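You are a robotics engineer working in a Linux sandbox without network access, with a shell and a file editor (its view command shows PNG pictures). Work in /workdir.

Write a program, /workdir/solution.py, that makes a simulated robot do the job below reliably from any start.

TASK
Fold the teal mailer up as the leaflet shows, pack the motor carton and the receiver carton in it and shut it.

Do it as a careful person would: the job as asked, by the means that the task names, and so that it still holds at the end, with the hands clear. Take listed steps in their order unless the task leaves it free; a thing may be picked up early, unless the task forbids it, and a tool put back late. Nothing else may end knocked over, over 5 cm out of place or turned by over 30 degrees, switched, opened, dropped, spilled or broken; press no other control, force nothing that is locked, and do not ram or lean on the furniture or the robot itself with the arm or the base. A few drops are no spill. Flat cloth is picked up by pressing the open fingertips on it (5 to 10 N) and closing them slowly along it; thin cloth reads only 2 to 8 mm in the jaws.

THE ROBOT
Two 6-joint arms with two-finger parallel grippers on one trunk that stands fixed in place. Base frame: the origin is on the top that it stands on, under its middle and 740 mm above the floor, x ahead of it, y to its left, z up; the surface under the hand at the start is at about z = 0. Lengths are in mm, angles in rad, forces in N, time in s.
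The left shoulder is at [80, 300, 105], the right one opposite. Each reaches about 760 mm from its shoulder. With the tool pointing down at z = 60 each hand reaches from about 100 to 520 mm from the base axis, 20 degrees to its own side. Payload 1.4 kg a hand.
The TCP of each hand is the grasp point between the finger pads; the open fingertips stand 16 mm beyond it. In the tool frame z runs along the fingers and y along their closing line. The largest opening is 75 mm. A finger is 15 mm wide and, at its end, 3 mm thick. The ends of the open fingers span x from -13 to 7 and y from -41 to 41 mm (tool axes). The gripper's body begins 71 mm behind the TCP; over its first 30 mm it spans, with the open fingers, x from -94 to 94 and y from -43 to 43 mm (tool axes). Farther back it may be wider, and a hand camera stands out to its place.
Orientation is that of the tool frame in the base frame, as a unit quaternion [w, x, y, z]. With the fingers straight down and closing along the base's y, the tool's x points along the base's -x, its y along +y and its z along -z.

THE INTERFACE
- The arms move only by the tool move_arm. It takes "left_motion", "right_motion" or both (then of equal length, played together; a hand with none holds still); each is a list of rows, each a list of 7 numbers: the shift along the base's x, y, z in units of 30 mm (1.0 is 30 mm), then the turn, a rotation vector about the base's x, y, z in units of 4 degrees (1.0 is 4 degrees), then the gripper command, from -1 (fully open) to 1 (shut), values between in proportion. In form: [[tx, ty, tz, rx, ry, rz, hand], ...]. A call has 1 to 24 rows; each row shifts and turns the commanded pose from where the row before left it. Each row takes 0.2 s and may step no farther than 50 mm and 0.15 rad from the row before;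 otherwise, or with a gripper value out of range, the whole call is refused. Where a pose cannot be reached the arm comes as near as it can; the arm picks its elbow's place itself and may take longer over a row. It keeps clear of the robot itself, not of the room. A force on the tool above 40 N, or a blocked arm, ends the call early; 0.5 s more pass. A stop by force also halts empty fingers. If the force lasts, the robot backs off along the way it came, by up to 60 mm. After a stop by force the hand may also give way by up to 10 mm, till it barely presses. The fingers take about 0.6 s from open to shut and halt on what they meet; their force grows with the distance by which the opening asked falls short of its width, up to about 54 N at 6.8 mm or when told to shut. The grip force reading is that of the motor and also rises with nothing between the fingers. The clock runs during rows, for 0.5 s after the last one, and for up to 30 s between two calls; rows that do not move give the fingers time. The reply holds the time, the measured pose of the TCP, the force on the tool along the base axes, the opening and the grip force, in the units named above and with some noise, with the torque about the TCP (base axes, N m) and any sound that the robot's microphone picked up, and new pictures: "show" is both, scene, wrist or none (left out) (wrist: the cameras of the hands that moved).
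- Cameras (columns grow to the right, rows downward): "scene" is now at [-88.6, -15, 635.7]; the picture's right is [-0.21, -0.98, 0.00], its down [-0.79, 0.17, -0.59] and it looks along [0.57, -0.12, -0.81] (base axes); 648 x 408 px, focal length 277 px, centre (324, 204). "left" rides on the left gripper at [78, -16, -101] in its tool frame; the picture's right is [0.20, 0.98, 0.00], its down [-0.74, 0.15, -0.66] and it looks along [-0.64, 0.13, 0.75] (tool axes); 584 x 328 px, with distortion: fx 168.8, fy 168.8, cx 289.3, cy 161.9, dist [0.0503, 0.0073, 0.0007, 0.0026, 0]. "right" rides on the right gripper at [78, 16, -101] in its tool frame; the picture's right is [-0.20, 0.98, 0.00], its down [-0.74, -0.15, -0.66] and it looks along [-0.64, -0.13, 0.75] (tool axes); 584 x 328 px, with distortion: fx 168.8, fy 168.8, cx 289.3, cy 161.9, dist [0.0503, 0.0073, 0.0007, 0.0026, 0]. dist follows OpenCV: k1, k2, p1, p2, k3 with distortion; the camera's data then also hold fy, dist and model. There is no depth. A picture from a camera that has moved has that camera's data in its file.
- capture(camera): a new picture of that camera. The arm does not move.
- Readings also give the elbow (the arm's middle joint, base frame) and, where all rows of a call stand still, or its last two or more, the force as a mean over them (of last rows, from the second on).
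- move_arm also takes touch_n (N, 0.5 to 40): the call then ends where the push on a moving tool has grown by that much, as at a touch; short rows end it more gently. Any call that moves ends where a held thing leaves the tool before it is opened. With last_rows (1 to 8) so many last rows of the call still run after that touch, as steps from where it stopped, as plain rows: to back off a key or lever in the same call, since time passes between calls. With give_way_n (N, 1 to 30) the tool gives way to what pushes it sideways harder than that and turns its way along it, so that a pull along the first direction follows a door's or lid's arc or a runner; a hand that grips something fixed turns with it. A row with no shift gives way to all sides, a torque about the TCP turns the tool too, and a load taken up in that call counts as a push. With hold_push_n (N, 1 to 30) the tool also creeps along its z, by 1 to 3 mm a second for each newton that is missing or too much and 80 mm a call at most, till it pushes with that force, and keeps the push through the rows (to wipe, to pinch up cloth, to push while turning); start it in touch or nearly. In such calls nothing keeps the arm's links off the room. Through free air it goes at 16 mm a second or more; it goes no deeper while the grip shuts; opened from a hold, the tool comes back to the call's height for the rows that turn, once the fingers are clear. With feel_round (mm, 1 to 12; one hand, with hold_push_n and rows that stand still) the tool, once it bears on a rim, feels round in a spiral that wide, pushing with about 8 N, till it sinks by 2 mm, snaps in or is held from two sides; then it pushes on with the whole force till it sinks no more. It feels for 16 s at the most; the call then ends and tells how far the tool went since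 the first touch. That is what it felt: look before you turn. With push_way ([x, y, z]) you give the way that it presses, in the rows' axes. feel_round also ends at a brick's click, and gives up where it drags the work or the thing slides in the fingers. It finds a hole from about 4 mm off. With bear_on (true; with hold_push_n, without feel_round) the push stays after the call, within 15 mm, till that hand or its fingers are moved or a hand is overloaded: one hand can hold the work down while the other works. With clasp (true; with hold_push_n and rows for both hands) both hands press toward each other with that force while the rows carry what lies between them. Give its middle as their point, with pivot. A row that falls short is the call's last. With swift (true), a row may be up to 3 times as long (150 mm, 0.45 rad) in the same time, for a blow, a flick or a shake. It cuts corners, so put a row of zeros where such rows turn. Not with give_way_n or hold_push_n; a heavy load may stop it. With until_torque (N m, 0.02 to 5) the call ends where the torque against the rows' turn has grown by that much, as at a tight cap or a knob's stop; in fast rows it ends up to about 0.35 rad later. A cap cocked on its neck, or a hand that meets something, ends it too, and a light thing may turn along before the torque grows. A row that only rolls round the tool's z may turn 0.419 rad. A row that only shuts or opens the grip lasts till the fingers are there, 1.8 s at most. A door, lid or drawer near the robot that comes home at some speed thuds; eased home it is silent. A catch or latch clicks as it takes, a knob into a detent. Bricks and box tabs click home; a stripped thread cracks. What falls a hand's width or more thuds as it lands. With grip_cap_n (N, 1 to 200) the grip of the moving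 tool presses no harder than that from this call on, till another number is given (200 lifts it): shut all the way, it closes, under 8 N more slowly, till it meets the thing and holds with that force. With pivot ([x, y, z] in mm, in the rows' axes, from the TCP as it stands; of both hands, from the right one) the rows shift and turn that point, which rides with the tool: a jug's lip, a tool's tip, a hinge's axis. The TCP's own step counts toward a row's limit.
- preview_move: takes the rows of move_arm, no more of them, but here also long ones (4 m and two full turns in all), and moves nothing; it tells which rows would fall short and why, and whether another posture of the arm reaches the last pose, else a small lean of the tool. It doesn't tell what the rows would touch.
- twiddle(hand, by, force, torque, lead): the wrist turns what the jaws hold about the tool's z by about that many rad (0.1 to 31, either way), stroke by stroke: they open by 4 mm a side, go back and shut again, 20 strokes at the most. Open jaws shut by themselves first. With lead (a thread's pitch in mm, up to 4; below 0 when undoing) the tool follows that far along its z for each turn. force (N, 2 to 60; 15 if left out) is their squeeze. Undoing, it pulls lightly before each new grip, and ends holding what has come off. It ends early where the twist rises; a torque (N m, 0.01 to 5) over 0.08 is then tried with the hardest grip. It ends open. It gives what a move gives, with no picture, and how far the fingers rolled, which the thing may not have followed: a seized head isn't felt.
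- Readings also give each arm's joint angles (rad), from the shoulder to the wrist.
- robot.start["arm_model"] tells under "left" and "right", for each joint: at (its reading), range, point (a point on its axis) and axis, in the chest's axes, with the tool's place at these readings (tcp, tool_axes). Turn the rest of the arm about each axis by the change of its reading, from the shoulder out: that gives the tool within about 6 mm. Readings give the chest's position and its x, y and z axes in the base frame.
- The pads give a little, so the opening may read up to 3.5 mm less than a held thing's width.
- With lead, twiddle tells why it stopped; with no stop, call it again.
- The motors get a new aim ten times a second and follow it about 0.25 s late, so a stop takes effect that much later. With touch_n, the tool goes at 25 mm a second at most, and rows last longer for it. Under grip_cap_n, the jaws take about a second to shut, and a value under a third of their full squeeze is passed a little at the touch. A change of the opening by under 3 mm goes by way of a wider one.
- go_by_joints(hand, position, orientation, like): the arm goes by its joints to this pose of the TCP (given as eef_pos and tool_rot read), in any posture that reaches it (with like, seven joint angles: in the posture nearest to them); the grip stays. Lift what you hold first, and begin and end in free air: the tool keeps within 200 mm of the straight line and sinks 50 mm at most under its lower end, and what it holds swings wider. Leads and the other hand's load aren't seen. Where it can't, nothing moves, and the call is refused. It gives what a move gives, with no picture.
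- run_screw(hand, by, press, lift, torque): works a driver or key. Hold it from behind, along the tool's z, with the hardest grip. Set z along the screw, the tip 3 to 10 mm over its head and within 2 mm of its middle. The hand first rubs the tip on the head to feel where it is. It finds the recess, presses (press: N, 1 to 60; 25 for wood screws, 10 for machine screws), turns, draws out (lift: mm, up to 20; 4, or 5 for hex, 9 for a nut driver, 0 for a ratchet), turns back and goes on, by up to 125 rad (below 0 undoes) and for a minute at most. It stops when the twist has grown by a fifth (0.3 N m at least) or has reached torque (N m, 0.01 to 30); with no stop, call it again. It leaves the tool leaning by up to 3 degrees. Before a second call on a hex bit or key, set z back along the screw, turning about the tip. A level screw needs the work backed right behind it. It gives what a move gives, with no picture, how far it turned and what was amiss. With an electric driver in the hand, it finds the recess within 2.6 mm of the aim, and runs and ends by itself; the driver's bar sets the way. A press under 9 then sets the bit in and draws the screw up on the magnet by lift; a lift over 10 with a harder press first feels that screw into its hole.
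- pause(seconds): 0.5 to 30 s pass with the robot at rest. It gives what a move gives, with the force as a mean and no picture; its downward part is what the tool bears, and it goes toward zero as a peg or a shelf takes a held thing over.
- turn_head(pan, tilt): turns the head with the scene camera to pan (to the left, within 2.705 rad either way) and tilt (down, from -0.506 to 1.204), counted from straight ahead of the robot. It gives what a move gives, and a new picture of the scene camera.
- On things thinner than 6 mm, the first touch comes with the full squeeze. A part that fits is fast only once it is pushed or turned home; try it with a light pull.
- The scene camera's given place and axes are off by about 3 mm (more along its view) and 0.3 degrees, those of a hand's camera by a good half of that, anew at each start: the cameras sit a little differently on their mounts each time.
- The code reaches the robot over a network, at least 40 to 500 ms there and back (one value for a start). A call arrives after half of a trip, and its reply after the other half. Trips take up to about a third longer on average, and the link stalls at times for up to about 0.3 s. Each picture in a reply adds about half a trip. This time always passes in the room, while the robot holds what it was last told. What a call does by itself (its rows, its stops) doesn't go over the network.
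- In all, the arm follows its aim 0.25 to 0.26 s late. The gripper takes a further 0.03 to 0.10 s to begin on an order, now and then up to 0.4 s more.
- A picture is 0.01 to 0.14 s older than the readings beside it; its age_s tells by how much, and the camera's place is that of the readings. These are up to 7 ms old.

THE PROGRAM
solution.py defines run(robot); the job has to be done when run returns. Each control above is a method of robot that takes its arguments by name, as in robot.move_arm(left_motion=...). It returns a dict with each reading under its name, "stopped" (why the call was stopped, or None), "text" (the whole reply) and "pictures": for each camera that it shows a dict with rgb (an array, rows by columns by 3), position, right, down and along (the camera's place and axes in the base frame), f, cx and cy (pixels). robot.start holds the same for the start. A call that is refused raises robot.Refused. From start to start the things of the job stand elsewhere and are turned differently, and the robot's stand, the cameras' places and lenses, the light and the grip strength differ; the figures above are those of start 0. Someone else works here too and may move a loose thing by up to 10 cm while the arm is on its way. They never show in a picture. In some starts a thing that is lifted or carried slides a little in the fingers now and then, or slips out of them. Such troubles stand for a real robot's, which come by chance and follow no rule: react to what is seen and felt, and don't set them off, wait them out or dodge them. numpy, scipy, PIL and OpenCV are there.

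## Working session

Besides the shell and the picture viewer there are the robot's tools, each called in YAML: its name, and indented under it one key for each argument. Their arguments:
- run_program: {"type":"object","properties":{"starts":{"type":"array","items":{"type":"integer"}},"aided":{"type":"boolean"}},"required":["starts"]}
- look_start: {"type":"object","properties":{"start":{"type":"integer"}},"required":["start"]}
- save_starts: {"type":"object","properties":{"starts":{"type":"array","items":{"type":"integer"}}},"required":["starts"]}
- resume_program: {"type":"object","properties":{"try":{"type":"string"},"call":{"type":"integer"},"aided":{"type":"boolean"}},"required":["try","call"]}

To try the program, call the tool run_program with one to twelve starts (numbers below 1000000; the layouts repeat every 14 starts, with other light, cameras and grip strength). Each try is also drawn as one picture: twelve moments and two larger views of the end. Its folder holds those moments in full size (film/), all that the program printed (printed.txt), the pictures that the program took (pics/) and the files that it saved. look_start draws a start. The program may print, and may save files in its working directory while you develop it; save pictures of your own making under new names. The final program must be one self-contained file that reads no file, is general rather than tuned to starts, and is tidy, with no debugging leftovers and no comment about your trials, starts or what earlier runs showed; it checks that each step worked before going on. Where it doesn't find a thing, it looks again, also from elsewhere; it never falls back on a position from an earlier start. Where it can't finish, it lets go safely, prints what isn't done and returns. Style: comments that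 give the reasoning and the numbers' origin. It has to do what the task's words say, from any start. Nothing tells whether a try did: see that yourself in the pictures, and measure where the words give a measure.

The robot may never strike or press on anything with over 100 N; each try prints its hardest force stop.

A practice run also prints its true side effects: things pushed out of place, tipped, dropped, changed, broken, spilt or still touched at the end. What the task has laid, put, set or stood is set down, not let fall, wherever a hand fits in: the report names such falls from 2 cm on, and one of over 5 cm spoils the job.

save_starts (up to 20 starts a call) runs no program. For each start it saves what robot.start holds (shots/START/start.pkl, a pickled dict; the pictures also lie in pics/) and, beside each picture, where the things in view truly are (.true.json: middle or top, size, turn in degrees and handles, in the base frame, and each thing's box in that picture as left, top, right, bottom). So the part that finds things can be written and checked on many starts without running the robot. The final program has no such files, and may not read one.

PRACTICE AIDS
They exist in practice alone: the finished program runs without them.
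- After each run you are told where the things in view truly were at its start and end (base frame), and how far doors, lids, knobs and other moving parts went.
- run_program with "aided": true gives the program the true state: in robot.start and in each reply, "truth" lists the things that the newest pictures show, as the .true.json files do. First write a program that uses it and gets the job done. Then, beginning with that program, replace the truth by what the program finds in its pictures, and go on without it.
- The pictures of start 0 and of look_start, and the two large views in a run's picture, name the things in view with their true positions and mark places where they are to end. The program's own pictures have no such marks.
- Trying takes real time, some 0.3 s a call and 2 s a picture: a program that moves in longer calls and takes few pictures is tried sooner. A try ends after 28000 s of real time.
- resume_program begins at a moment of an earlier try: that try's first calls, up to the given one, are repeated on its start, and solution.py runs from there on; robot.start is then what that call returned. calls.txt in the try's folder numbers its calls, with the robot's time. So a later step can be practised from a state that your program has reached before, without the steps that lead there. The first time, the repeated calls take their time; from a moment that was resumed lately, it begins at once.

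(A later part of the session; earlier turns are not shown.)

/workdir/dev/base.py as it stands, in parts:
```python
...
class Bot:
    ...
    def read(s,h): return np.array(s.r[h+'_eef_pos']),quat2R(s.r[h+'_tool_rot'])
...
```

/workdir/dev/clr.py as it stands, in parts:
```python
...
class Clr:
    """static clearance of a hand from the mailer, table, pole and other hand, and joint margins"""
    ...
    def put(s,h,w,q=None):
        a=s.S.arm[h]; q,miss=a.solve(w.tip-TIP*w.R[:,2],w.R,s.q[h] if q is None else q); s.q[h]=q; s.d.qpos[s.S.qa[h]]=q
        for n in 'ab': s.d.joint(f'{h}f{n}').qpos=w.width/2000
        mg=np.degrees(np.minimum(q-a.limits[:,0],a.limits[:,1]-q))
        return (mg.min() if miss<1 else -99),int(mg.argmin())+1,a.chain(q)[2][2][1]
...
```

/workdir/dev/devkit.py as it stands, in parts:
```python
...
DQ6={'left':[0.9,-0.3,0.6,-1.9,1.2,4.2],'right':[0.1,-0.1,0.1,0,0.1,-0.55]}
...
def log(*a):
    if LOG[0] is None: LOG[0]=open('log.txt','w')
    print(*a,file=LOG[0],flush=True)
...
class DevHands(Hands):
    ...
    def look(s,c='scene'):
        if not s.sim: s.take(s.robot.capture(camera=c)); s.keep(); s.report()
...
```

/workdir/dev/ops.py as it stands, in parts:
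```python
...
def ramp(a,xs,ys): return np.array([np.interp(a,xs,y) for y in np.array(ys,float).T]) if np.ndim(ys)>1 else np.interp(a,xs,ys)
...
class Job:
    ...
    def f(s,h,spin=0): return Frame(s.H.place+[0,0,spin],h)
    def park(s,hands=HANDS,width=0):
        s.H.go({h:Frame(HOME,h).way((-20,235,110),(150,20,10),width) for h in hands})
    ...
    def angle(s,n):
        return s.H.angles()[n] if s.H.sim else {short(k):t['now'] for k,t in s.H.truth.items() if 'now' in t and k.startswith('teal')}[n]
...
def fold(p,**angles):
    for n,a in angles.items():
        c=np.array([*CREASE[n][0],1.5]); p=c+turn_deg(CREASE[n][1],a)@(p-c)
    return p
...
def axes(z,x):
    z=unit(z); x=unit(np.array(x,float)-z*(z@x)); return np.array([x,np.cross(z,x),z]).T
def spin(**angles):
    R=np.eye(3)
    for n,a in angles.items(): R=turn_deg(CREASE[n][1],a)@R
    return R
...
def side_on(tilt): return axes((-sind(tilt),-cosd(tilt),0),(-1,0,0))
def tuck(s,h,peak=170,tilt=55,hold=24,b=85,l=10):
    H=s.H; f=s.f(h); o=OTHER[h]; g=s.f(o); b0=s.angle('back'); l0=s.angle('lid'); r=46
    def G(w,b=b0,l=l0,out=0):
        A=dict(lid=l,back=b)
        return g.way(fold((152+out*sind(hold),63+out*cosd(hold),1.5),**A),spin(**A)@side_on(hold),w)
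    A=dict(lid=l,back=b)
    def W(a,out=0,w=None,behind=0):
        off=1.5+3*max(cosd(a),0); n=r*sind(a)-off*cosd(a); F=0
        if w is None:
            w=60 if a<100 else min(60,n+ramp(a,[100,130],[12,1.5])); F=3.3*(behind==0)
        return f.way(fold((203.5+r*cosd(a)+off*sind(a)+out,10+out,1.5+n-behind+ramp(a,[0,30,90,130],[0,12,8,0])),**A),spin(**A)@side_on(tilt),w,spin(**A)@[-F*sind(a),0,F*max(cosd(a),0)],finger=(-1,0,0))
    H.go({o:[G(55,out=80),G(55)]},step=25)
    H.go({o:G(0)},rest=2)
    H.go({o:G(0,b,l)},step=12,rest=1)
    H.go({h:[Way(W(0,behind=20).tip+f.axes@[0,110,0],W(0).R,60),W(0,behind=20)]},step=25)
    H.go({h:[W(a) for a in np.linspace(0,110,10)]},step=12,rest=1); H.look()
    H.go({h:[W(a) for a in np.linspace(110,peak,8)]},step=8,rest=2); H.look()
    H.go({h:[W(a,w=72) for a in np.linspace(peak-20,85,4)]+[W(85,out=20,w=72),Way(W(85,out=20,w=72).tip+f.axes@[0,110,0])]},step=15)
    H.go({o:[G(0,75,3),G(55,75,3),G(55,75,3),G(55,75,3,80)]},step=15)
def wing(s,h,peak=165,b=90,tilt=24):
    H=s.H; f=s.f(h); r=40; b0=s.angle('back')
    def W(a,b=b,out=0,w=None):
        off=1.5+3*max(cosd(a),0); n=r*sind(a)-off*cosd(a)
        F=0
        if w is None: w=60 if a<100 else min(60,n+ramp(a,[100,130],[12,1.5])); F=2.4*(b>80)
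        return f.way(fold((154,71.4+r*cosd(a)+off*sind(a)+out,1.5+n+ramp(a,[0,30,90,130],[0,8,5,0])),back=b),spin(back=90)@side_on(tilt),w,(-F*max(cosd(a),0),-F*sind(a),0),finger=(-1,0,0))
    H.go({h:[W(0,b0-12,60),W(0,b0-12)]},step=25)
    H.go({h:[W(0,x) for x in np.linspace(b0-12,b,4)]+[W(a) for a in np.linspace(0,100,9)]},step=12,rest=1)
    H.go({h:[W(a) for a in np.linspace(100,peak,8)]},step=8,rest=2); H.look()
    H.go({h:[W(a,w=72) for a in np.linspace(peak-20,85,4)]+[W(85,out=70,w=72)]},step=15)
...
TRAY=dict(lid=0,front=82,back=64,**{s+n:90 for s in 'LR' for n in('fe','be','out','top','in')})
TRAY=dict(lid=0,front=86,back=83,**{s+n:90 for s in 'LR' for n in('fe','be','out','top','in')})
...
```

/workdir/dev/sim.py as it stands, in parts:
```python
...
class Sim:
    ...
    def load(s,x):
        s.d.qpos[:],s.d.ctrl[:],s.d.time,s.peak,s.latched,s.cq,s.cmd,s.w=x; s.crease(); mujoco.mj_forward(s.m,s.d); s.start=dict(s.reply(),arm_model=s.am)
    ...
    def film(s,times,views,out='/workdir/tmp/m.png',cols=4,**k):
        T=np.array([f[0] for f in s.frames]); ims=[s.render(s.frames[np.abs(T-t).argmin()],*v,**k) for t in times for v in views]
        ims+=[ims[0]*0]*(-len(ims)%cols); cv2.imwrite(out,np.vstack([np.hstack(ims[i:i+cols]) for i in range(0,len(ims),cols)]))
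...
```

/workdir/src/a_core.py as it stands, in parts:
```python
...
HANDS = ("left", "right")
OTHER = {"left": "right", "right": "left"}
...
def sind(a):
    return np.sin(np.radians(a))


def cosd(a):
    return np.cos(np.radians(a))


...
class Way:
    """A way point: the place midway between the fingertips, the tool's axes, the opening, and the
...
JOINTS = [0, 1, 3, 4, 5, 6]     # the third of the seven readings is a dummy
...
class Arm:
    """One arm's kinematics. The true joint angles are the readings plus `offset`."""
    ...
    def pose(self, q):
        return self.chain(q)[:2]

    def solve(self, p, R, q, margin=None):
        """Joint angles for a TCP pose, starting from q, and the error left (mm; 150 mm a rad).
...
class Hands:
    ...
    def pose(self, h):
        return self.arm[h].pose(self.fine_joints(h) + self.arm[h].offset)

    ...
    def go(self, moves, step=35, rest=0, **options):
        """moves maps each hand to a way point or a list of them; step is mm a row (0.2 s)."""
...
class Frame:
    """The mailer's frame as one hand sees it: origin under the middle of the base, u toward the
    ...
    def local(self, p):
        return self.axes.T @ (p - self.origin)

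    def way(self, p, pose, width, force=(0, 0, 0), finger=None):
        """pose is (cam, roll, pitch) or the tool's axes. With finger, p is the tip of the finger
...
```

View /workdir/runs/052_start6/film.png

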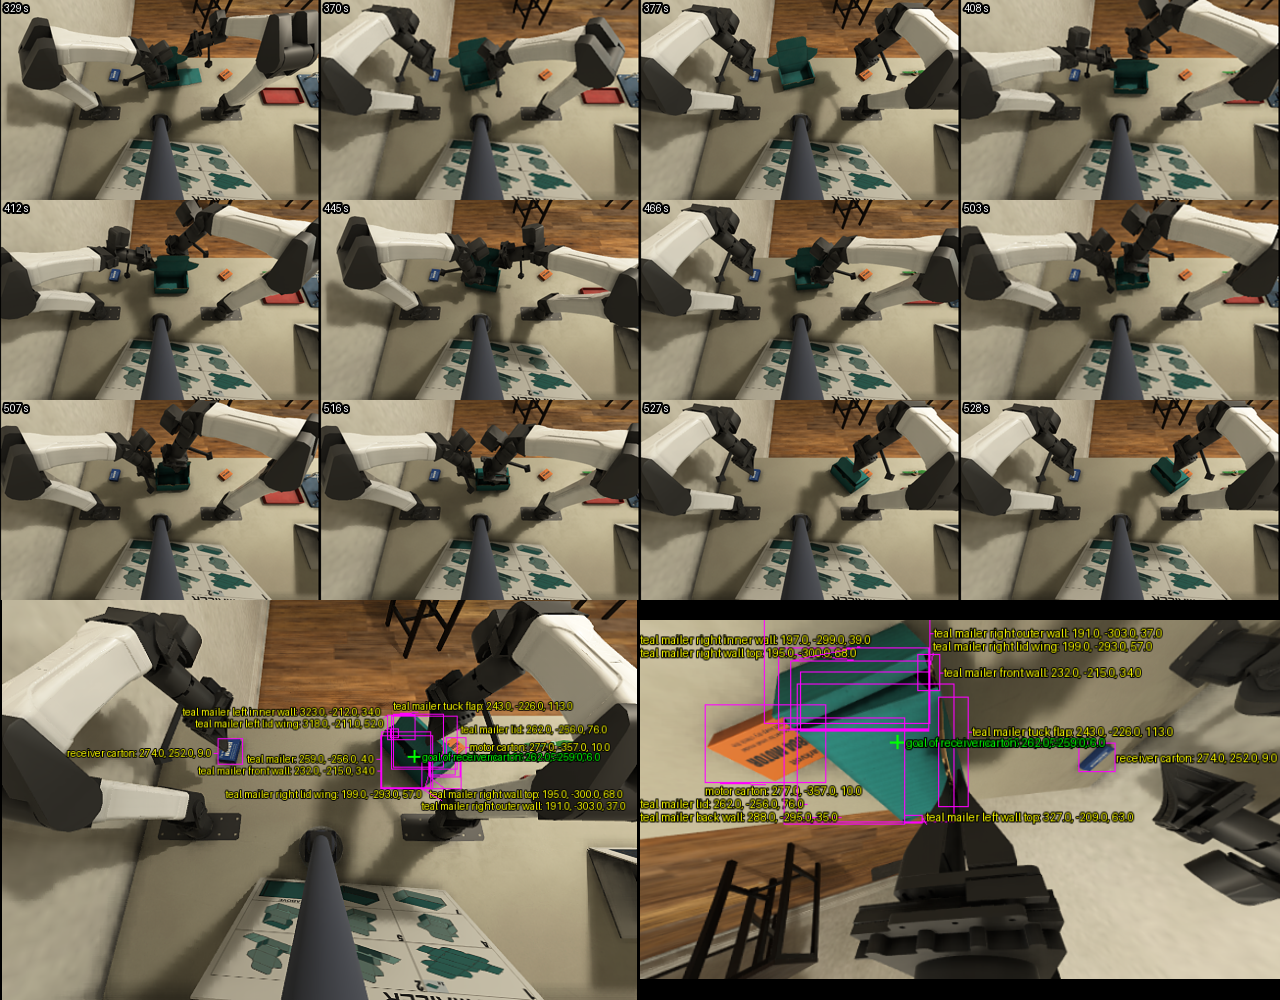

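```bash
cd /workdir/dev; cat sim.py; cat t.py; cat clr.py | head -70
```

```text
import os,sys,pickle,numpy as np,mujoco,cv2
from scipy.spatial import ConvexHull
from scipy.spatial.transform import Rotation as Rot
sys.path.insert(0,'/workdir/src')
from a_core import Arm,turn,turn_between,JOINTS
# box frame here: u toward lid, v left.  name:(parent,hinge point,axis,polygon)
def panels():
    P={}
    rect=lambda u0,u1,v0,v1:[(u0,v0),(u1,v0),(u1,v1),(u0,v1)]
    P['base']=(None,(0,0),None,rect(-49,49,-83,83),0)
    P['front']=('base',(-49,0),(0,1,0),rect(-109.5,-49,-80,80),160)
    P['back']=('base',(49,0),(0,-1,0),rect(49,110,-80,80),160)
    P['lid']=('back',(110,0),(0,-1,0),rect(110,203.5,-72.5,72.5),145)
    h=[(203.5,67.3),(238,67),(247,64),(253.5,58.5),(257.5,51),(259,42)]
    P['tuck']=('lid',(203.5,0),(0,-1,0),h+[(u,-v) for u,v in h[::-1]],134)
    for n,s in(('L',1),('R',-1)):
        m=lambda pts:[(u,s*v) for u,v in pts]
        ear=[(52,80),(107.3,80),(106.5,100.5),(91.5,124.3),(57,124.3),(52.5,120)]
        P[n+'fe']=('front',(0,s*79.7),(s,0,0),m([(-u,v) for u,v in ear]),55)
        P[n+'be']=('back',(0,s*79.7),(s,0,0),m(ear),55)
        P[n+'out']=('base',(0,s*83.3),(s,0,0),m(rect(-49.8,49.8,83.3,144.3)),98)
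        P[n+'top']=(n+'out',(0,s*144.3),(s,0,0),m(rect(-45.8,45.8,144.3,151)),92)
        P[n+'in']=(n+'top',(0,s*151),(s,0,0),m([(-45.8,151),(45.8,151),(42.8,209.8),(-42.8,209.8)]),92)
        P[n+'wing']=('lid',(0,s*71.4),(s,0,0),m([(113,71.5),(115,80.8),(118.6,90.5),(125.3,100.5),(132.6,108.5),(146.6,119.8),(154.3,124),(179,124),(197.5,72.5)]),85)
    return P
PAN=panels()
MY=1.1; MU=0.38
f3=lambda v:' '.join(f'{x/1000:.6f}' for x in np.ravel(v))
def cyl(a,b,r,n=10):
    a=np.array(a,float);b=np.array(b,float);d=b-a;d/=np.linalg.norm(d);e=np.cross(d,[.3,.5,.8]);e/=np.linalg.norm(e);f=np.cross(d,e)
    return np.array([p+r*(np.cos(t)*e+np.sin(t)*f) for p in(a,b) for t in np.arange(n)*2*np.pi/n])
def box(x0,x1,y0,y1,z0,z1): return np.array([(x,y,z) for x in(x0,x1) for y in(y0,y1) for z in(z0,z1)],float)
SEC=[(15.5,-4,3,3),(0,-13,7,6),(-15,-28,7,11),(-30,-48,8,17),(-45,-88,8,23),(-65,-90,10,25)]
class Sim:
    class Refused(Exception): pass
    def __init__(s,place=(230,0,0),edge=305,cartons=((220,330,0),(220,-380,0)),err=None,start=6,angles=None):
        d0=pickle.load(open(f'/workdir/shots/{start}/start.pkl','rb')); s.am=d0['arm_model']
        s.arm={h:Arm(s.am[h],np.array([0,0,105.])) for h in('left','right')}
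        s.err=err or {h:np.zeros(6) for h in s.arm}
        s.mesh={}; A=[]
        def G(name,V,col,extra=''):
            s.mesh[name]=(np.array(V,float),col); A.append(f'<mesh name="{name}" vertex="{f3(V)}"/>')
            return f'<geom name="{name}" type="mesh" mesh="{name}" {extra}/>'
        W=G('table',box(-300,edge,-700,450,-30,0),(190,205,210),'friction="1" contype="1" conaffinity="14"').replace('type="mesh" mesh="table"',f'type="box" pos="{f3([edge/2-150,-125,-15])}" size="{f3([edge/2+150,575,15])}"')+G('pole',cyl((0,0,40),(0,0,500),20),(120,90,90),'contype="1" conaffinity="14"')
        act=''
        for h,a in s.arm.items():
            ct='contype="2" conaffinity="13"' if h=='left' else 'contype="4" conaffinity="11"'
            T=lambda V:a.tcp+np.asarray(V,float)@a.R.T; pt,ax=a.points,a.axes; sg=-1 if h=='left' else 1
            out=-a.R[:,0]; k=(70,70,70); wh=(225,225,225)
            geo=[[('l1',cyl(pt[0]*[1,1,0]+[0,0,25],pt[1]+[-10,0,30],48),k)],[('l2',cyl(pt[1],pt[2],33),wh)],[('l3',cyl(pt[2]+[0,0,50],pt[3],26),wh),('el',cyl(pt[2]+[0,-40,20],pt[2]+[0,40,20],55),k)],
             [('l4',cyl(pt[3]-ax[3]*40,pt[3]+ax[3]*40,32),k),('m5',cyl(T([-72,0,-175]),T([-132,0,-175]),36),k)],[('m6',cyl(T([-44,0,-143]),T([-44,0,-200]),29),k)],
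             [('body',cyl(T([-44,0,-80]),T([-44,0,-143]),29),k),('rail',T(box(-92,12,-43,43,-83,-65)),k),('mot',T(box(-90,-70,-18,18,-106,-83)),k),('stalk',cyl(T([-20,0,-119]),T([85,16*sg,-114]),7,6),k),('cam',T(cyl([78,16*sg,-101],[96,19*sg,-122],19,6)),k)]]
            x=''
            for i in range(6):
                x+=f'<body name="{h}{i}" gravcomp="1"><inertial pos="{f3(pt[min(i+1,5)])}" mass="{[.5,1,1,.4,.4,.5][i]}" diaginertia=".002 .002 .002"/><joint name="{h}{i}" pos="{f3(pt[i])}" axis="{f3(ax[i]*1000)}" ref="{a.at[i]}" armature="{[.03,.03,.03,.004,.004,.004][i]}" damping="{[5,5,5,1,1,1][i]}" frictionloss="{[.35,.84,.9,.11,.087,.05][i]}" solreffriction="0.004 1" solimpfriction="0.99 0.999 0.001"/>'
                for n,V,c in geo[i]: x+=G(h+'_'+n,V,c,ct)
                act+=f'<position name="{h}{i}" joint="{h}{i}" kp="{[80,80,80,10,10,10][i]}"/>'
            for n,y in(('a',1),('b',-1)):
                x+=f'<body name="{h}f{n}" gravcomp="1"><inertial pos="{f3(a.tcp)}" mass=".1" diaginertia="1e-4 1e-4 1e-4"/><joint name="{h}f{n}" type="slide" axis="{f3(a.R[:,1]*y*1000)}" armature="0.5" damping="120"/>'
                for j in range(5):
                    V=[(xx,y*yy,z-(1.5 if j==0 and z>10 else 0)) for z,x0,x1,t in SEC[j:j+2] for xx in(x0,x1) for yy in(1.0 if j==0 else 1.6,t+0.6)]
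                    x+=G(f'{h}_f{n}{j}',T(V),(60,60,60),ct+' friction="0.3"')
                x+=G(f'{h}_pad{n}',T([(xx,y*yy,z) for z,x0,x1 in((15.7,-4,3),(-20,-22,7)) for xx in(x0,x1) for yy in(0,2.5)]),(30,30,140),ct+' friction="1.1" priority="2" condim="4"').replace(f'type="mesh" mesh="{h}_pad{n}"',f'type="box" pos="{f3(T([-0.5,y*1.5,4]))}" xyaxes="{f3(a.R.T[:2]*1000)}" size="{f3([4.5,1.5,11.7])}"')+'</body>'
                act+=f'<position name="{h}f{n}" joint="{h}f{n}" kp="16000" forcerange="-30 30"/>'
            W+=x+'</body>'*6
        def pan(n):
            par,hp,axis,poly,wid=PAN[n]; V=[(u,v,z) for u,v in poly for z in(0,3)]
            x=f'<body name="{n}"'+(f' pos="{f3([place[0],place[1],0])}" euler="0 0 {np.radians(place[2])}"><freejoint name="box"/>' if par is None else f'><joint name="{n}" pos="{f3([*hp,1.5])}" axis="{f3(np.array(axis)*1000)}" range="{-0.52 if n[1:] in("fe","be") else -1.6} {2.58 if n in("front","back") else 3.08}" armature="5e-5" damping="{wid*1.5e-5}" frictionloss="{0.1*MY*wid/1000}"/>')
            g=G(n,V,(150,160,30),f'density="170" friction="{MU}" priority="1" contype="8" conaffinity="15"')
            if n in('base','front','back','lid') or n[1:] in('out','top'): V=np.array(V); g=g.replace(f'type="mesh" mesh="{n}"',f'type="box" pos="{f3(V.mean(0))}" size="{f3(np.ptp(V,axis=0)/2)}"')
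            x+=g
            return x+''.join(pan(c) for c in PAN if PAN[c][0]==n)+'</body>'
        W+=pan('base')
        for n,c,sz,col in(('receiver',cartons[0],(35,23,17),(200,90,30)),('motor',cartons[1],(31,22,20),(40,120,240))):
            W+=f'<body name="{n}" pos="{f3([c[0],c[1],c[3] if len(c)>3 else 0])}" euler="0 0 {np.radians(c[2])}"><freejoint/>'+G(n,box(-sz[0],sz[0],-sz[1],sz[1],0,sz[2]),col,'mass="0.04" friction="0.4" priority="1" contype="8" conaffinity="15"')+'</body>'
        ex=''.join(f'<exclude body1="{n}out" body2="{n}in"/>' for n in 'LR')
        eq=''.join(f'<joint joint1="{h}fa" joint2="{h}fb" solref="0.004 1"/>' for h in s.arm)
        xml=f'<mujoco><compiler angle="radian"/><option timestep="0.002" integrator="implicitfast" cone="elliptic" impratio="20"><flag multiccd="enable"/></option><default><geom solref="0.006 1" solimp="0.95 0.99 0.001"/></default><asset>{"".join(A)}</asset><worldbody>{W}</worldbody><contact>{ex}</contact><equality>{eq}</equality><actuator>{act}</actuator></mujoco>'
        s.m=m=mujoco.MjModel.from_xml_string(xml); s.d=d=mujoco.MjData(m); j=m.joint('box').dofadr[0]; m.dof_armature[j:j+6]=[.1,.1,.1,4e-4,4e-4,4e-4]; mujoco.mj_setConst(m,d)
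        s.hn=[n for n in PAN if PAN[n][0]]; s.hj=np.array([m.joint(n).id for n in s.hn]); s.hq=m.jnt_qposadr[s.hj]; s.My=np.array([MY*PAN[n][4]/1000 for n in s.hn]); s.peak=np.zeros(len(s.hn)); s.low=np.zeros(len(s.hn))
        for n,a in (angles or {}).items(): i=s.hn.index(n); d.qpos[s.hq[i]]=np.radians(a); s.peak[i]=np.radians(a+4)/0.6
        s.qa={h:[m.joint(f'{h}{i}').qposadr[0] for i in range(6)] for h in s.arm}; s.ua={h:[m.actuator(f'{h}{i}').id for i in range(6)] for h in s.arm}
        s.cq={}; s.cmd={}; s.w={}
        for h,a in s.arm.items():
            s.cq[h]=a.at.copy(); s.cmd[h]=a.pose(a.at); s.w[h]=75.; d.qpos[s.qa[h]]=a.at+s.err[h]; d.ctrl[s.ua[h]]=a.at+s.err[h]
            for n in 'ab': d.joint(f'{h}f{n}').qpos=.0375; d.actuator(f'{h}f{n}').ctrl=.0375
        s.faces={}
        for n,(V,c) in s.mesh.items():
            Hh=ConvexHull(V); fs={}
            for sim,e in zip(Hh.simplices,Hh.equations): fs.setdefault(tuple(np.round(e,2)),set()).update(sim)
            out=[]
            for e,idx in fs.items():
                idx=list(idx); nrm=np.array(e[:3]); Q=V[idx]-V[idx].mean(0); a=Q[0]/np.linalg.norm(Q[0]); out.append((np.array(idx)[np.argsort(np.arctan2(Q@np.cross(nrm,a),Q@a))],nrm))
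            s.faces[n]=out
        s.gn=[m.geom(i).name for i in range(m.ngeom)]; s.frames=[]; s.touch={}; s.latched={'L':False,'R':False}; s.cap=54
        s.advance(0.3,{}); s.start=dict(s.reply(),arm_model=s.am)
    def crease(s):
        q=s.d.qpos[s.hq]; s.peak=np.maximum(s.peak,q); y=np.radians(15)
        rest=np.clip(np.minimum(s.peak-y,0.6*s.peak-0.11),0,9); k=0.9*s.My/np.maximum(s.peak-rest,y)
        s.m.jnt_stiffness[s.hj]=k; s.m.qpos_spring[s.hq]=rest
        for n in 'LR':
            i=[s.hn.index(n+x) for x in('out','top','in')]
            if not s.latched[n] and abs(q[i[0]]-1.57)<.15 and q[i[1]]+q[i[2]]>3.06: s.latched[n]=True; s.touch['click '+n]=1
            if s.latched[n]: s.m.jnt_stiffness[s.hj[i]]=2; s.m.qpos_spring[s.hq[i]]=1.571
    def advance(s,T,tg):
        d=s.d; n=int(T/0.01+.5); u0=d.ctrl.copy(); u1=u0.copy(); f=np.zeros(6)
        for h,q in tg.items(): u1[s.ua[h]]=q+s.err[h]
        for i in range(n):
            for h in s.arm:
                d.ctrl[s.ua[h]]=(u0+(u1-u0)*(i+1)/n)[s.ua[h]]
                for c in 'ab': a=d.actuator(f'{h}f{c}'); a.ctrl+=np.clip((s.w[h]/2000 if s.w[h]>0.1 else -.0034)-a.ctrl,-.000625,.000625)
            s.crease(); mujoco.mj_step(s.m,d,5)
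            if i%5==4:
                F={}
                for j,(a,b) in enumerate(d.contact.geom):
                    a,b=sorted((s.gn[a],s.gn[b]),key=lambda x:'_' not in x)
                    if '_' in a:
                        mujoco.mj_contactForce(s.m,d,j,f); k=(a[0]+a[a.index('_'):]).replace('pada','pad').replace('padb','pad').replace('_fa','_f').replace('_fb','_f')+'/'+b; F[k]=F.get(k,0)+f[0]
                for k,v in F.items(): s.touch[k]=max(s.touch.get(k,0),v)
    def place(s):
        b=s.d.body('base'); R=b.xmat.reshape(3,3); return np.array([*b.xpos[:2]*1000,np.degrees(np.arctan2(R[1,0],R[0,0]))]),np.degrees(np.arccos(min(1,R[2,2])))
    def angles(s): return dict(zip(s.hn,np.degrees(s.d.qpos[s.hq])))
    def reply(s):
        r={'stopped':None,'text':'','t':s.d.time,'chest position':[0,0,105.],'pictures':{}}
        for h,a in s.arm.items():
            q=s.d.qpos[s.qa[h]]-s.err[h]; p,R=a.pose(q); x,y,z,w=Rot.from_matrix(R).as_quat()
            r.update({h+'_eef_pos':p,h+'_tool_rot':[w,x,y,z],h+'_joint angles':[q[0],q[1],0,*q[2:]],h+'_width':max(0,round(2000*s.d.joint(h+'fa').qpos[0],1))})
        return r
    def move_arm(s,left_motion=None,right_motion=None,grip_cap_n=None,**kw):
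        M={h:v for h,v in(('left',left_motion),('right',right_motion)) if v}
        for h in M:
            if grip_cap_n:
                for c in 'ab': s.m.actuator(f'{h}f{c}').forcerange=np.array([-1,1])*min(54,grip_cap_n)
        for i in range(len(next(iter(M.values())))):
            for h,rows in M.items():
                r=np.array(rows[i]); p,R=s.cmd[h]; s.cmd[h]=(p+30*r[:3],turn(np.radians(4*r[3:6]))@R); s.cq[h]=s.arm[h].solve(*s.cmd[h],s.cq[h])[0]; s.w[h]=(1-r[6])*37.5
            s.advance(0.2,{h:s.cq[h] for h in M}); s.snap()
        s.advance(0.3,{}); s.snap(); return s.reply()
    def turn_head(s,**k): return s.reply()
    def capture(s,**k): return s.reply()
    def pause(s,seconds): s.advance(seconds,{}); return s.reply()
    def snap(s): s.frames.append((s.d.time,s.d.xpos.copy()*1000,s.d.xmat.copy()))
    def save(s): return (s.d.qpos.copy(),s.d.ctrl.copy(),s.d.time,s.peak.copy(),dict(s.latched),dict(s.cq),dict(s.cmd),dict(s.w))
    def load(s,x):
        s.d.qpos[:],s.d.ctrl[:],s.d.time,s.peak,s.latched,s.cq,s.cmd,s.w=x; s.crease(); mujoco.mj_forward(s.m,s.d); s.start=dict(s.reply(),arm_model=s.am)
    def render(s,fr,az,el,c=(230,0,70),sc=1.0,size=(380,300),hide=()):
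        t,xp,xm=fr; al=-np.array([np.cos(np.radians(el))*np.cos(np.radians(az)),np.cos(np.radians(el))*np.sin(np.radians(az)),np.sin(np.radians(el))]); ri=np.array([-np.sin(np.radians(az)),np.cos(np.radians(az)),0]); dn=np.cross(al,ri); C=np.array([ri,dn,al])
        w,h=size; im=np.full((h,w,3),255,np.uint8); Z=np.full((h,w),1e9); L=np.array([-.4,.3,.85])
        for n,(V,col) in s.mesh.items():
            if n=='pole' or n[-3:] in('_l1','_l2','_el','_l3') or any(n.startswith(x) for x in hide): continue
            b=s.m.geom(n).bodyid[0]; R=xm[b].reshape(3,3); X=(V@R.T+xp[b]-c)@C.T*sc+[w/2,h/2,0]
            for idx,nr in s.faces[n]:
                nw=R@nr; nc=C@nw
                if nc[2]>-0.02: continue
                Q=X[idx]; x0,y0=np.maximum(np.floor(Q[:,:2].min(0)).astype(int),0); x1,y1=np.minimum(np.ceil(Q[:,:2].max(0)).astype(int)+1,[w,h])
                if x1<=x0 or y1<=y0: continue
                mk=np.zeros((y1-y0,x1-x0),np.uint8); pts=np.round((Q[:,:2]-[x0,y0])*16).astype(np.int32); cv2.fillConvexPoly(mk,pts,1,8,4); cv2.polylines(mk,[pts],True,2,1,8,4)
                yy,xx=np.mgrid[y0:y1,x0:x1]; z=np.clip(Q[0,2]-(nc[0]*(xx-Q[0,0])+nc[1]*(yy-Q[0,1]))/nc[2],Q[:,2].min(),Q[:,2].max()); k=(mk>0)&(z<Z[y0:y1,x0:x1]); Z[y0:y1,x0:x1][k]=z[k]
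                cc=np.clip(np.array(col)*(0.85+0.35*(nw@L))+25,0,255); im[y0:y1,x0:x1][k]=cc; im[y0:y1,x0:x1][k&(mk==2)]=cc*0.6
        cv2.putText(im,f'{t:.1f}',(2,12),0,0.45,(0,0,255),1); return im
    def film(s,times,views,out='/workdir/tmp/m.png',cols=4,**k):
        T=np.array([f[0] for f in s.frames]); ims=[s.render(s.frames[np.abs(T-t).argmin()],*v,**k) for t in times for v in views]
        ims+=[ims[0]*0]*(-len(ims)%cols); cv2.imwrite(out,np.vstack([np.hstack(ims[i:i+cols]) for i in range(0,len(ims),cols)]))
if __name__=='__main__':
    import time
    s=Sim(); t=time.time(); s.move_arm(left_motion=[[-.3,-.7,0,0,0,0,1]]*10); print(time.time()-t,s.place(),s.angles(),s.touch); s.film([2.6],[(180,40),(90,5)],cols=2,sc=0.8)
def test():
    C=Clr(); J=Job(None); gn=C.S.gn
    def own(h):
        mujoco.mj_kinematics(C.m,C.d)
        return sorted((round(mujoco.mj_geomDistance(C.m,C.d,gn.index(h+'_'+a),gn.index(h+'_'+b),.2,None)*1000),a,b) for a in('cam','stalk','rail','m5','m6','l4') for b in('l1','l2'))[:3]
    for pl in((250,-70,-14),(249,-66,-13),(258,-66,-14),(260,-70,-12)):
        C.put('right',J.grip_way(Frame(pl,'right'),81,3)); print(pl,own('right'),C.q['right'])
import mujoco
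class Clr:
    """static clearance of a hand from the mailer, table, pole and other hand, and joint margins"""
    def __init__(s,edge=400):
        s.S=S=Sim(place=HOME,edge=edge,cartons=((100,600,0),(100,-600,0))); s.m,s.d=S.m,S.d; s.q={}
        s.G={h:[i for i,n in enumerate(S.gn) if n.startswith(h+'_')] for h in HANDS}
        s.P=[i for i,n in enumerate(S.gn) if '_' not in n and n not in('receiver','motor')]
        for h in HANDS: s.q[h]=S.arm[h].at.copy(); s.put(h,Frame(HOME,h).way((-20,235,110),(150,20,10),0)); 
        s.q0={h:s.q[h].copy() for h in HANDS}
    def box(s,place,**A):
        j=s.m.joint('box').qposadr[0]; y=np.radians(place[2]); s.d.qpos[j:j+7]=[place[0]/1000,place[1]/1000,0,np.cos(y/2),0,0,np.sin(y/2)]
        for n,i in zip(s.S.hn,s.S.hq): s.d.qpos[i]=np.radians(A.get(n,0))
    def put(s,h,w,q=None):
        a=s.S.arm[h]; q,miss=a.solve(w.tip-TIP*w.R[:,2],w.R,s.q[h] if q is None else q); s.q[h]=q; s.d.qpos[s.S.qa[h]]=q
        for n in 'ab': s.d.joint(f'{h}f{n}').qpos=w.width/2000
        mg=np.degrees(np.minimum(q-a.limits[:,0],a.limits[:,1]-q))
        return (mg.min() if miss<1 else -99),int(mg.argmin())+1,a.chain(q)[2][2][1]
    def dist(s,h,skip=(),tip=('pad','f0'),far=25):
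        mujoco.mj_kinematics(s.m,s.d); gn=s.S.gn; best=(far,''); X=s.d.geom_xpos; r=s.m.geom_rbound
        for i in s.G[h]:
            n=gn[i].split('_')[1]; n=n[:3] if n.startswith('pad') else 'f'+n[2] if n[:2] in('fa','fb') else n
            if n in('l1','l2'): continue
            for j in s.P+s.G[OTHER[h]]:
                if n in tip and gn[j] in skip: continue
                if np.linalg.norm(X[i]-X[j])>r[i]+r[j]+far/1000: continue
                x=mujoco.mj_geomDistance(s.m,s.d,i,j,far/1000,None)*1000
                if n in('pad','f0','f1'): x=x*2.5 if x>0 else x
                if x<best[0]: best=(x,n+'/'+gn[j])
        return best
```

```bash
cd /workdir/dev; cat > q1.py <<'E'
exec(open('../src/a_core.py').read()); import pickle
np.set_printoptions(precision=1,suppress=True,linewidth=200)
am,hist=pickle.load(open('/workdir/runs/052_start6/hist.pkl','rb'))
for e in hist:
    if 161<=e['n']<=168:
        r=e['r']; print(e['n'],r['t'])
        for h in HANDS:
            a=Arm(am[h],np.array(r['chest position'])); q=np.array(r[h+'_joint angles'])[JOINTS]
            qc=a.solve(*e['command'][h],q)[0]
            p,R=a.pose(q+e['offset'][h]); 
            print('  ',h,'tip',p+16*R[:,2],'goal',e['goal'][h][0],'F',e['goal'][h][3],'lag deg',np.degrees(qc-q),'q',np.degrees(q),'rd',r[h+'_contact_force'],r[h+'_moment'])
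        for k in('teal mailer lid','teal mailer tuck flap','teal mailer'):
            t=e['truth'][k]; print('    ',k,t.get('centre'),t.get('now'),t.get('yaw'),t.get('tilt'))
E
python3 q1.py
```

```text
161 398.1
   left tip [286.9  16.7 100.7] goal [288.1  16.9 103.7] F [0. 0. 0.] lag deg [ 0.2  0.3  0.2 -0.   0.5  0. ] q [ 30.3 -10.5 138.6   0.6  40.9 -25.1] rd [0.5, 0.5, 3.2] [0.15, 0.13, -0.03]
   right tip [ 214.2 -254.5  109.7] goal [ 215. -255.  110.] F [0. 0. 0.] lag deg [-0.5  0.3 -0.6  0.5 -0.7 -0.3] q [ -1.2 -15.6 119.3  78.4  67.9 -28.8] rd [-2.8, 0.9, -0.6] [-0.03, -0.09, 0.01]
     teal mailer lid [295.0, -46.0, 109.0] -0.1 None None
     teal mailer tuck flap [303.0, -44.0, 183.0] 1.0 None None
     teal mailer [233.0, -55.0, 2.0] None -81.0 0
162 399.8
   left tip [275.5  13.7 105.8] goal [277.4  15.4 104.1] F [0. 0. 0.] lag deg [ 0.1 -0.7  0.9 -0.7  1.1 -1. ] q [ 35.8 -17.8 144.2  -3.6  49.5 -29.8] rd [3.1, -0.6, 0.8] [-0.01, 0.25, -0.05]
   right tip [ 214.7 -254.5  110.1] goal [ 215. -255.  110.] F [0. 0. 0.] lag deg [-0.5  0.3 -0.5  0.5 -0.7 -0.3] q [ -1.2 -15.6 119.2  78.4  67.9 -28.8] rd [-2.1, 0.2, -2.0] [-0.08, -0.03, 0.02]
     teal mailer lid [281.0, -49.0, 115.0] 7.5 None None
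     teal mailer tuck flap [274.0, -49.0, 188.0] 1.0 None None
     teal mailer [234.0, -56.0, 4.0] None -82.0 3
163 404.2
   left tip [275.1  14.  105.3] goal [277.4  15.4 104.1] F [0. 0. 0.] lag deg [ 0.1 -0.6  0.8 -0.7  1.1 -1. ] q [ 35.8 -17.9 144.3  -3.6  49.5 -29.8] rd [2.2, -1.2, 1.0] [0.01, 0.24, -0.03]
   right tip [331.5 -49.4 206.2] goal [332.9 -50.5 206. ] F [0. 0. 0.] lag deg [ 0.   0.6 -0.6 -0.8  0.6  0.5] q [ 34.    8.2  76.4  74.4  60.8 -59.8] rd [-2.3, -2.7, -0.8] [0.01, 0.08, 0.09]
     teal mailer lid [281.0, -49.0, 114.0] 7.5 None None
     teal mailer tuck flap [274.0, -49.0, 188.0] 1.0 None None
     teal mailer [233.0, -56.0, 4.0] None -82.0 2
164 408.0
   left tip [266.8  13.5 101.6] goal [277.4  15.4 104.1] F [0. 0. 0.] lag deg [-0.4 -0.4  0.3 -1.8  2.3  1.3] q [ 36.4 -18.1 144.8  -2.6  48.3 -32.1] rd [0.0, 0.0, 0.2] [-0.03, -0.24, -0.2]
   right tip [285.7 -52.  152.5] goal [263.  -60.3 139.3] F [ 0.3  0.  -3.1] lag deg [ 0.   1.2  2.8  4.3 -1.6 -0.1] q [ 40.2  -9.  107.9  51.5  65.6 -52.8] rd [2.8, 0.6, 7.0] [-0.27, 0.35, 0.04]
     teal mailer lid [259.0, -52.0, 110.0] 6.1 None None
     teal mailer tuck flap [239.0, -51.0, 180.0] 24.1 None None
     teal mailer [216.0, -51.0, 2.0] None -91.0 0
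165 408.0
   left tip [266.8  13.5 101.6] goal [277.4  15.4 104.1] F [0. 0. 0.] lag deg [-0.4 -0.4  0.3 -1.8  2.3  1.3] q [ 36.4 -18.1 144.8  -2.6  48.3 -32.1] rd [0.0, 0.0, 0.2] [-0.03, -0.24, -0.2]
   right tip [285.7 -52.  152.5] goal [263.  -60.3 139.3] F [ 0.3  0.  -3.1] lag deg [ 0.   1.2  2.8  4.3 -1.6 -0.1] q [ 40.2  -9.  107.9  51.5  65.6 -52.8] rd [2.8, 0.6, 7.0] [-0.27, 0.35, 0.04]
     teal mailer lid [259.0, -52.0, 110.0] 6.0 None None
     teal mailer tuck flap [239.0, -51.0, 180.0] 24.1 None None
     teal mailer [216.0, -51.0, 2.0] None -91.0 0
166 411.8
   left tip [267.   13.4 101.8] goal [277.4  15.4 104.1] F [0. 0. 0.] lag deg [-0.4 -0.4  0.3 -1.7  2.2  0.9] q [ 36.4 -18.1 144.8  -2.7  48.4 -31.7] rd [0.6, -1.0, 0.9] [0.1, 0.05, -0.25]
   right tip [289.9 -56.  111.5] goal [283.1 -57.5 110.2] F [ 0.   0.  -0.6] lag deg [ 0.   0.4 -0.2  0.6 -0.7 -0.2] q [ 38.   -4.7 112.   48.3  63.  -55. ] rd [-1.4, -0.2, -1.3] [-0.04, 0.09, -0.05]
     teal mailer lid [260.0, -52.0, 110.0] 4.6 None None
     teal mailer tuck flap [248.0, -52.0, 183.0] 11.1 None None
     teal mailer [218.0, -52.0, 2.0] None -89.0 0
167 411.8
   left tip [267.   13.4 101.8] goal [277.4  15.4 104.1] F [0. 0. 0.] lag deg [-0.4 -0.4  0.3 -1.7  2.2  0.9] q [ 36.4 -18.1 144.8  -2.7  48.4 -31.7] rd [0.6, -1.0, 0.9] [0.1, 0.05, -0.25]
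   right tip [289.9 -56.  111.5] goal [283.1 -57.5 110.2] F [ 0.   0.  -0.6] lag deg [ 0.   0.4 -0.2  0.6 -0.7 -0.2] q [ 38.   -4.7 112.   48.3  63.  -55. ] rd [-1.4, -0.2, -1.3] [-0.04, 0.09, -0.05]
     teal mailer lid [260.0, -52.0, 110.0] 4.5 None None
     teal mailer tuck flap [248.0, -52.0, 183.0] 11.1 None None
     teal mailer [218.0, -52.0, 2.0] None -89.0 0
168 417.2
   left tip [268.3  13.1 101.4] goal [277.4  15.4 104.1] F [0. 0. 0.] lag deg [-0.7 -0.4  0.2 -1.3  1.4  0.5] q [ 36.6 -18.1 144.9  -3.1  49.2 -31.3] rd [0.1, -1.3, 0.3] [0.01, 0.09, -0.13]
   right tip [ 281.5 -188.2  178.2] goal [ 281.2 -189.   179.5] F [0. 0. 0.] lag deg [-0.8  0.4 -0.7  1.  -1.  -1. ] q [ 11.2 -11.4 100.8  83.6  55.7 -85.5] rd [-1.5, 0.1, -1.8] [-0.08, -0.04, -0.06]
     teal mailer lid [266.0, -52.0, 110.0] 4.2 None None
     teal mailer tuck flap [255.0, -53.0, 183.0] 9.5 None None
     teal mailer [224.0, -55.0, 2.0] None -86.0 0
```

```bash
cd /workdir/dev; python3 - <<'E'
s=open('ops.py').read()
i=s.index('def tuck('); j=s.index('def wing(')
new='''def tuck(s,h,peak=165,tilt=55,hold=24,b=85,l=6,clamped=False):
    H=s.H; f=s.f(h); o=OTHER[h]; g=s.f(o); b0=s.angle('back'); l0=s.angle('lid'); r=42
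    if clamped: f,g=Frame((236,-54,8),h),Frame((236,-54,8),o); l=10
    A=dict(lid=l,back=b)
    def G(w,b=b0,l=l0,out=0,F=(0,0,0)):
        A=dict(lid=l,back=b)
        return g.way(fold((152+out*sind(hold),63+out*cosd(hold),1.5),**A),spin(**A)@side_on(hold),w,F)
    push=lambda a:spin(tuck=a,**A)@[0,0,3.4*min(1,a/15)]
    def W(a,out=0,w=10,N=1):
        p=fold(fold((203.5+r+out,5+out*0.7,0),tuck=a)+[0,0,N*ramp(a,[0,15,90,160],[-3.5,6,0,-6])],**A)+spin(**A)@[0,0,ramp(a,[60,120],[0,3])]
        R=spin(lid=l+ramp(a,[90,160],[0,25]),back=b)@side_on(tilt)
        wy=f.way(p,R,10,N*push(a),finger=(1,0,0)); wy.width=w; return wy
    if not clamped:
        H.go({o:[G(55,out=80),G(55)]},step=25)
        H.go({o:G(0)},rest=2)
        H.go({o:G(0,b,l)},step=12,rest=1)
    H.go({h:[Way(W(0,35).tip+f.axes@[0,110,0],W(0).R,50),W(0,35,50),W(0,0,50)]},step=25)
    H.go({h:W(0)},rest=2)
    for a0,a1 in((0,40),(40,80),(80,120),(120,peak)):
        S=np.linspace(a0,a1,6)[1:]
        H.go({h:[W(a) for a in S],o:[G(0,b,l,F=-push(a)*[1.2,1,.5]) for a in S]},step=20,rest=1)
    H.look()
    S=np.linspace(peak-15,85,5)
    H.go({h:[W(a,N=0) for a in S]+[Way(W(85,N=0).tip+f.axes@[0,20,35]),Way(W(85,N=0).tip+f.axes@[0,130,35])],o:G(0,b,l)},step=20)
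    H.go({o:[G(0,80,3),G(55,80,3),G(55,80,3),G(55,80,3,80)]},step=15)
'''
open('ops.py','w').write(s[:i]+new+s[j:])
E
cat > m1.py <<'E'
def run(robot):
    H=DevHands(robot,DQ6,('052_start6',162)); J=Job(H)
    try:
        H.look(); J.tuck('right',clamped=True); J.park(); H.look()
    except GiveUp as e: log('GIVEUP',e)
def test():
    S=Sim(place=(236,-54,8),edge=400,angles=TRAY); H=DevHands(S); J=Job(H)
    try:
        J.park(); t0=H.reading['t']; J.tuck('right')
    except GiveUp as e: log('GIVEUP',e)
    S.film(np.linspace(t0+8,t0+22,12),[(-100,10)],c=(250,-60,150),sc=1.1)
E
python3 rs.py ../src/a_core.py devkit.py ops.py m1.py; cat rs.py
```

```text
#1 t1.8 l [ 13.6 270.1 111.2] err [-3.1  0.8  1.2] F [ 0.3 -0.3 -0.6] w 0
#1 t1.8 r [-51.6 195.7 111.2] err [-2.8 -0.4  1.2] F [ 0.3 -0.2 -1. ] w 0
     [236. -54.   8.] tilt 0 front=84 back=83 Lfe=89 Lbe=89 Lout=90 Ltop=90 Lin=90 Rfe=89 Rbe=89 Rout=90 Rtop=90 Rin=90 | click L:1 click R:1
#2 t5.1 l [ 60.2  63.  101.8] err [-1.3 -0.  -1.9] F [0.1 0.9 0.7] w 55.0
     [236. -54.   8.] tilt 0  | 
#3 t6.0 l [ 61.1  62.9 101.9] err [-0.6 -0.1 -1.8] F [-0.   1.   0.7] w 2.6
     [235.8 -54.    8. ] tilt 0  | l_pad/lid:32 l_pad/Lwing:29
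#4 t6.9 l [ 51.   62.9 103.4] err [-1.9  0.3 -0.9] F [ 0.3 -0.1  0.1] w 2.6
     [236.4 -53.3   7.8] tilt 0 back=87 lid=3 | l_pad/lid:41 l_pad/Lwing:29
  UNREACH right [ 264.8 -216.8  177. ] 2.7 [0.12, -0.16, 1.72, 1.52, 1.06, -1.01]
GIVEUP unreachable
# run a built program on the replica: python3 rs.py files...  (the last defines test(Sim))
import sys
src=''.join(open(f).read() for f in sys.argv[1:] if f.endswith('.py')); ARGS=[a for a in sys.argv[1:] if not a.endswith('.py')]
open('/workdir/tmp/built.py','w').write(src)
from sim import Sim
exec(compile(src,'/workdir/tmp/built.py','exec')); LOG[0]=sys.stdout; test()
```

```bash
cd /workdir/dev; python3 - <<'E'
s=open('ops.py').read()
s=s.replace("H.go({h:[Way(W(0,35).tip+f.axes@[0,110,0],W(0).R,50),W(0,35,50),W(0,0,50)]},step=25)","H.go({h:[f.way((90,150,170),spin(**A)@side_on(40),50),f.way(f.local(W(0).tip)+[0,75,25],spin(**A)@side_on(45),50),W(0,28,50),W(0,0,50)]},step=25)")
open('ops.py','w').write(s)
E
python3 rs.py ../src/a_core.py devkit.py ops.py m1.py
```

```text
#1 t1.8 l [ 13.6 270.1 111.2] err [-3.1  0.8  1.2] F [ 0.3 -0.3 -0.6] w 0
#1 t1.8 r [-51.6 195.7 111.2] err [-2.8 -0.4  1.2] F [ 0.3 -0.2 -1. ] w 0
     [236. -54.   8.] tilt 0 front=84 back=83 Lfe=89 Lbe=89 Lout=90 Ltop=90 Lin=90 Rfe=89 Rbe=89 Rout=90 Rtop=90 Rin=90 | click L:1 click R:1
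#2 t5.1 l [ 60.2  63.  101.8] err [-1.3 -0.  -1.9] F [0.1 0.9 0.7] w 55.0
     [236. -54.   8.] tilt 0  | 
#3 t6.0 l [ 61.1  62.9 101.9] err [-0.6 -0.1 -1.8] F [-0.   1.   0.7] w 2.6
     [235.8 -54.    8. ] tilt 0  | l_pad/lid:32 l_pad/Lwing:29
#4 t6.9 l [ 51.   62.9 103.4] err [-1.9  0.3 -0.9] F [ 0.3 -0.1  0.1] w 2.6
     [236.4 -53.3   7.8] tilt 0 back=87 lid=3 | l_pad/lid:41 l_pad/Lwing:29
  UNREACH right [ 335.1 -195.4  165. ] 5.2 [-0.0, 0.09, 1.62, 1.52, 0.74, -1.66]
GIVEUP unreachable
```

```bash
cd /workdir/dev; cat > t.py <<'E'
def test():
    C=Clr(); J=Job(None)
    for pl in((236,-54,8),(236,-30,0),(240,-20,-8)):
      f=Frame(pl,'right'); print(pl)
      for tilt in(30,40,50):
        out=[]
        for p,l in(((45,120,196),0),((45,60,196),0),((45,5,196),0),((10,5,180),0),((0,5,150),0),((10,5,125),15),((25,5,115),25)):
            C.q['right']=C.q0['right']; m=C.put('right',f.way(p,spin(lid=l,back=91)@side_on(tilt),10)); out.append(f'{m[0]:.0f}/J{m[1]}')
        print(' ',tilt,out)
E
python3 rs.py ../src/a_core.py devkit.py ops.py clr.py t.py
```

```text
(236, -54, 8)
  30 ['-8/J4', '15/J4', '32/J5', '34/J5', '34/J5', '35/J3', '29/J3']
  40 ['-2/J4', '14/J4', '26/J4', '32/J4', '39/J4', '42/J3', '34/J3']
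  50 ['-0/J4', '11/J4', '19/J4', '24/J4', '32/J4', '48/J3', '40/J3']
(236, -30, 0)
  30 ['11/J4', '33/J5', '40/J5', '43/J5', '43/J3', '32/J3', '26/J3']
  40 ['11/J4', '27/J4', '37/J4', '42/J4', '50/J4', '40/J3', '34/J3']
  50 ['10/J4', '20/J4', '27/J4', '32/J4', '39/J4', '49/J3', '41/J3']
(240, -20, -8)
  30 ['25/J4', '40/J5', '48/J5', '48/J3', '41/J3', '31/J3', '25/J3']
  40 ['21/J4', '35/J4', '43/J4', '48/J4', '51/J3', '40/J3', '34/J3']
  50 ['17/J4', '26/J4', '32/J4', '37/J4', '44/J4', '49/J3', '43/J3']
```

```bash
cd /workdir/dev; python3 - <<'E'
s=open('ops.py').read()
s=s.replace("H.go({h:[f.way((90,150,170),spin(**A)@side_on(40),50),f.way(f.local(W(0).tip)+[0,75,25],spin(**A)@side_on(45),50),W(0,28,50),W(0,0,50)]},step=25)","aside=lambda w,d:Way(w.tip+f.axes@d,w.R,50)\n    H.go({h:[f.way((45,170,130),spin(**A)@side_on(tilt),50),aside(W(0),[0,100,-20]),aside(W(0),[0,60,0]),W(0,0,50)]},step=25)")
s=s.replace("def tuck(s,h,peak=165,tilt=55","def tuck(s,h,peak=165,tilt=45")
s=s.replace("[Way(W(85,N=0).tip+f.axes@[0,20,35]),Way(W(85,N=0).tip+f.axes@[0,130,35])]","[Way(W(85,N=0).tip+f.axes@[0,15,20]),Way(W(85,N=0).tip+f.axes@[0,95,15]),Way(W(85,N=0).tip+f.axes@[0,170,-20])]")
open('ops.py','w').write(s)
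E
python3 rs.py ../src/a_core.py devkit.py ops.py m1.py
```

```text
#1 t1.8 l [ 13.6 270.1 111.2] err [-3.1  0.8  1.2] F [ 0.3 -0.3 -0.6] w 0
#1 t1.8 r [-51.6 195.7 111.2] err [-2.8 -0.4  1.2] F [ 0.3 -0.2 -1. ] w 0
     [236. -54.   8.] tilt 0 front=84 back=83 Lfe=89 Lbe=89 Lout=90 Ltop=90 Lin=90 Rfe=89 Rbe=89 Rout=90 Rtop=90 Rin=90 | click L:1 click R:1
#2 t5.1 l [ 60.2  63.  101.8] err [-1.3 -0.  -1.9] F [0.1 0.9 0.7] w 55.0
     [236. -54.   8.] tilt 0  | 
#3 t6.0 l [ 61.1  62.9 101.9] err [-0.6 -0.1 -1.8] F [-0.   1.   0.7] w 2.6
     [235.8 -54.    8. ] tilt 0  | l_pad/lid:32 l_pad/Lwing:29
#4 t6.9 l [ 51.   62.9 103.4] err [-1.9  0.3 -0.9] F [ 0.3 -0.1  0.1] w 2.6
     [236.4 -53.3   7.8] tilt 0 back=87 lid=3 | l_pad/lid:41 l_pad/Lwing:29
#5 t11.4 r [ 46.1   4.2 197.3] err [-0.5 -1.3 -0.5] F [-0.1  0.8  1. ] w 50.0
     [241.3 -53.    8.3] tilt 0  | l_pad/lid:41 l_pad/Lwing:29
#6 t12.3 r [ 45.8   4.3 197.3] err [-0.4 -1.2 -0.5] F [-0.   0.7  1. ] w 10.0
     [241.6 -53.    8.3] tilt 1  | l_pad/lid:41 l_pad/Lwing:28
#7 t13.8 r [ 15.7   6.7 191.9] err [ 8.3 -1.4  3.6] F [-3.8  0.1 -2.8] w 10.4
#7 t13.8 l [ 42.8  61.7 104. ] err [ 3.2 -0.2 -0.2] F [0.7 4.7 3.9] w 2.9
     [245.8 -49.    4.6] tilt 1 back=92 lid=5 tuck=20 Lwing=2 | l_pad/lid:47 l_pad/Lwing:28 r_pad/tuck:7 l_f2/Lwing:4
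#8 t15.3 r [ 13.    4.  187.6] err [17. -4. 24.] F [ -1.   -4.2 -10.8] w 11.0
#8 t15.3 l [ 43.8  62.8 102.4] err [ 1.7  0.8 -1.9] F [-1.4  4.   4.4] w 2.6
     [244.5 -50.    5.6] tilt 0 tuck=30 | l_pad/lid:44 l_pad/Lwing:28 l_f2/Lwing:3 r_pad/tuck:20
#9 t16.8 r [ 19.    2.6 178.8] err [26.4 -3.8 44.5] F [  4.1  -7.1 -13.9] w 11.1
#9 t16.8 l [ 53.1  62.8 102.2] err [13.4  3.9 -2. ] F [-4.8 -0.6  2. ] w 2.5
     [253.1 -49.8  11.5] tilt 0 back=85 lid=7 tuck=48 Lwing=-0 | l_pad/lid:46 l_pad/Lwing:29 r_pad/tuck:24 r_f0/tuck:1
#10 t18.3 r [ 57.1   1.9 146.4] err [19.3 -4.8 33.1] F [ 5.2 -3.8 -7.3] w 10.9
#10 t18.3 l [ 54.9  62.7 102.4] err [ 0.9  1.8 -1.9] F [-4.3  0.3  1. ] w 2.5
     [237.5 -53.3   9.9] tilt 0 lid=6 tuck=36 | l_pad/lid:47 l_pad/Lwing:28 r_f0/tuck:5 r_pad/tuck:20 l_f2/Lwing:3 r_rail/tuck:12 r_pad/lid:11
  UNREACH right [ 260.8 -196.9  154.1] 1.1 [0.03, -0.2, 1.92, 1.52, 0.79, -1.73]
GIVEUP unreachable
```

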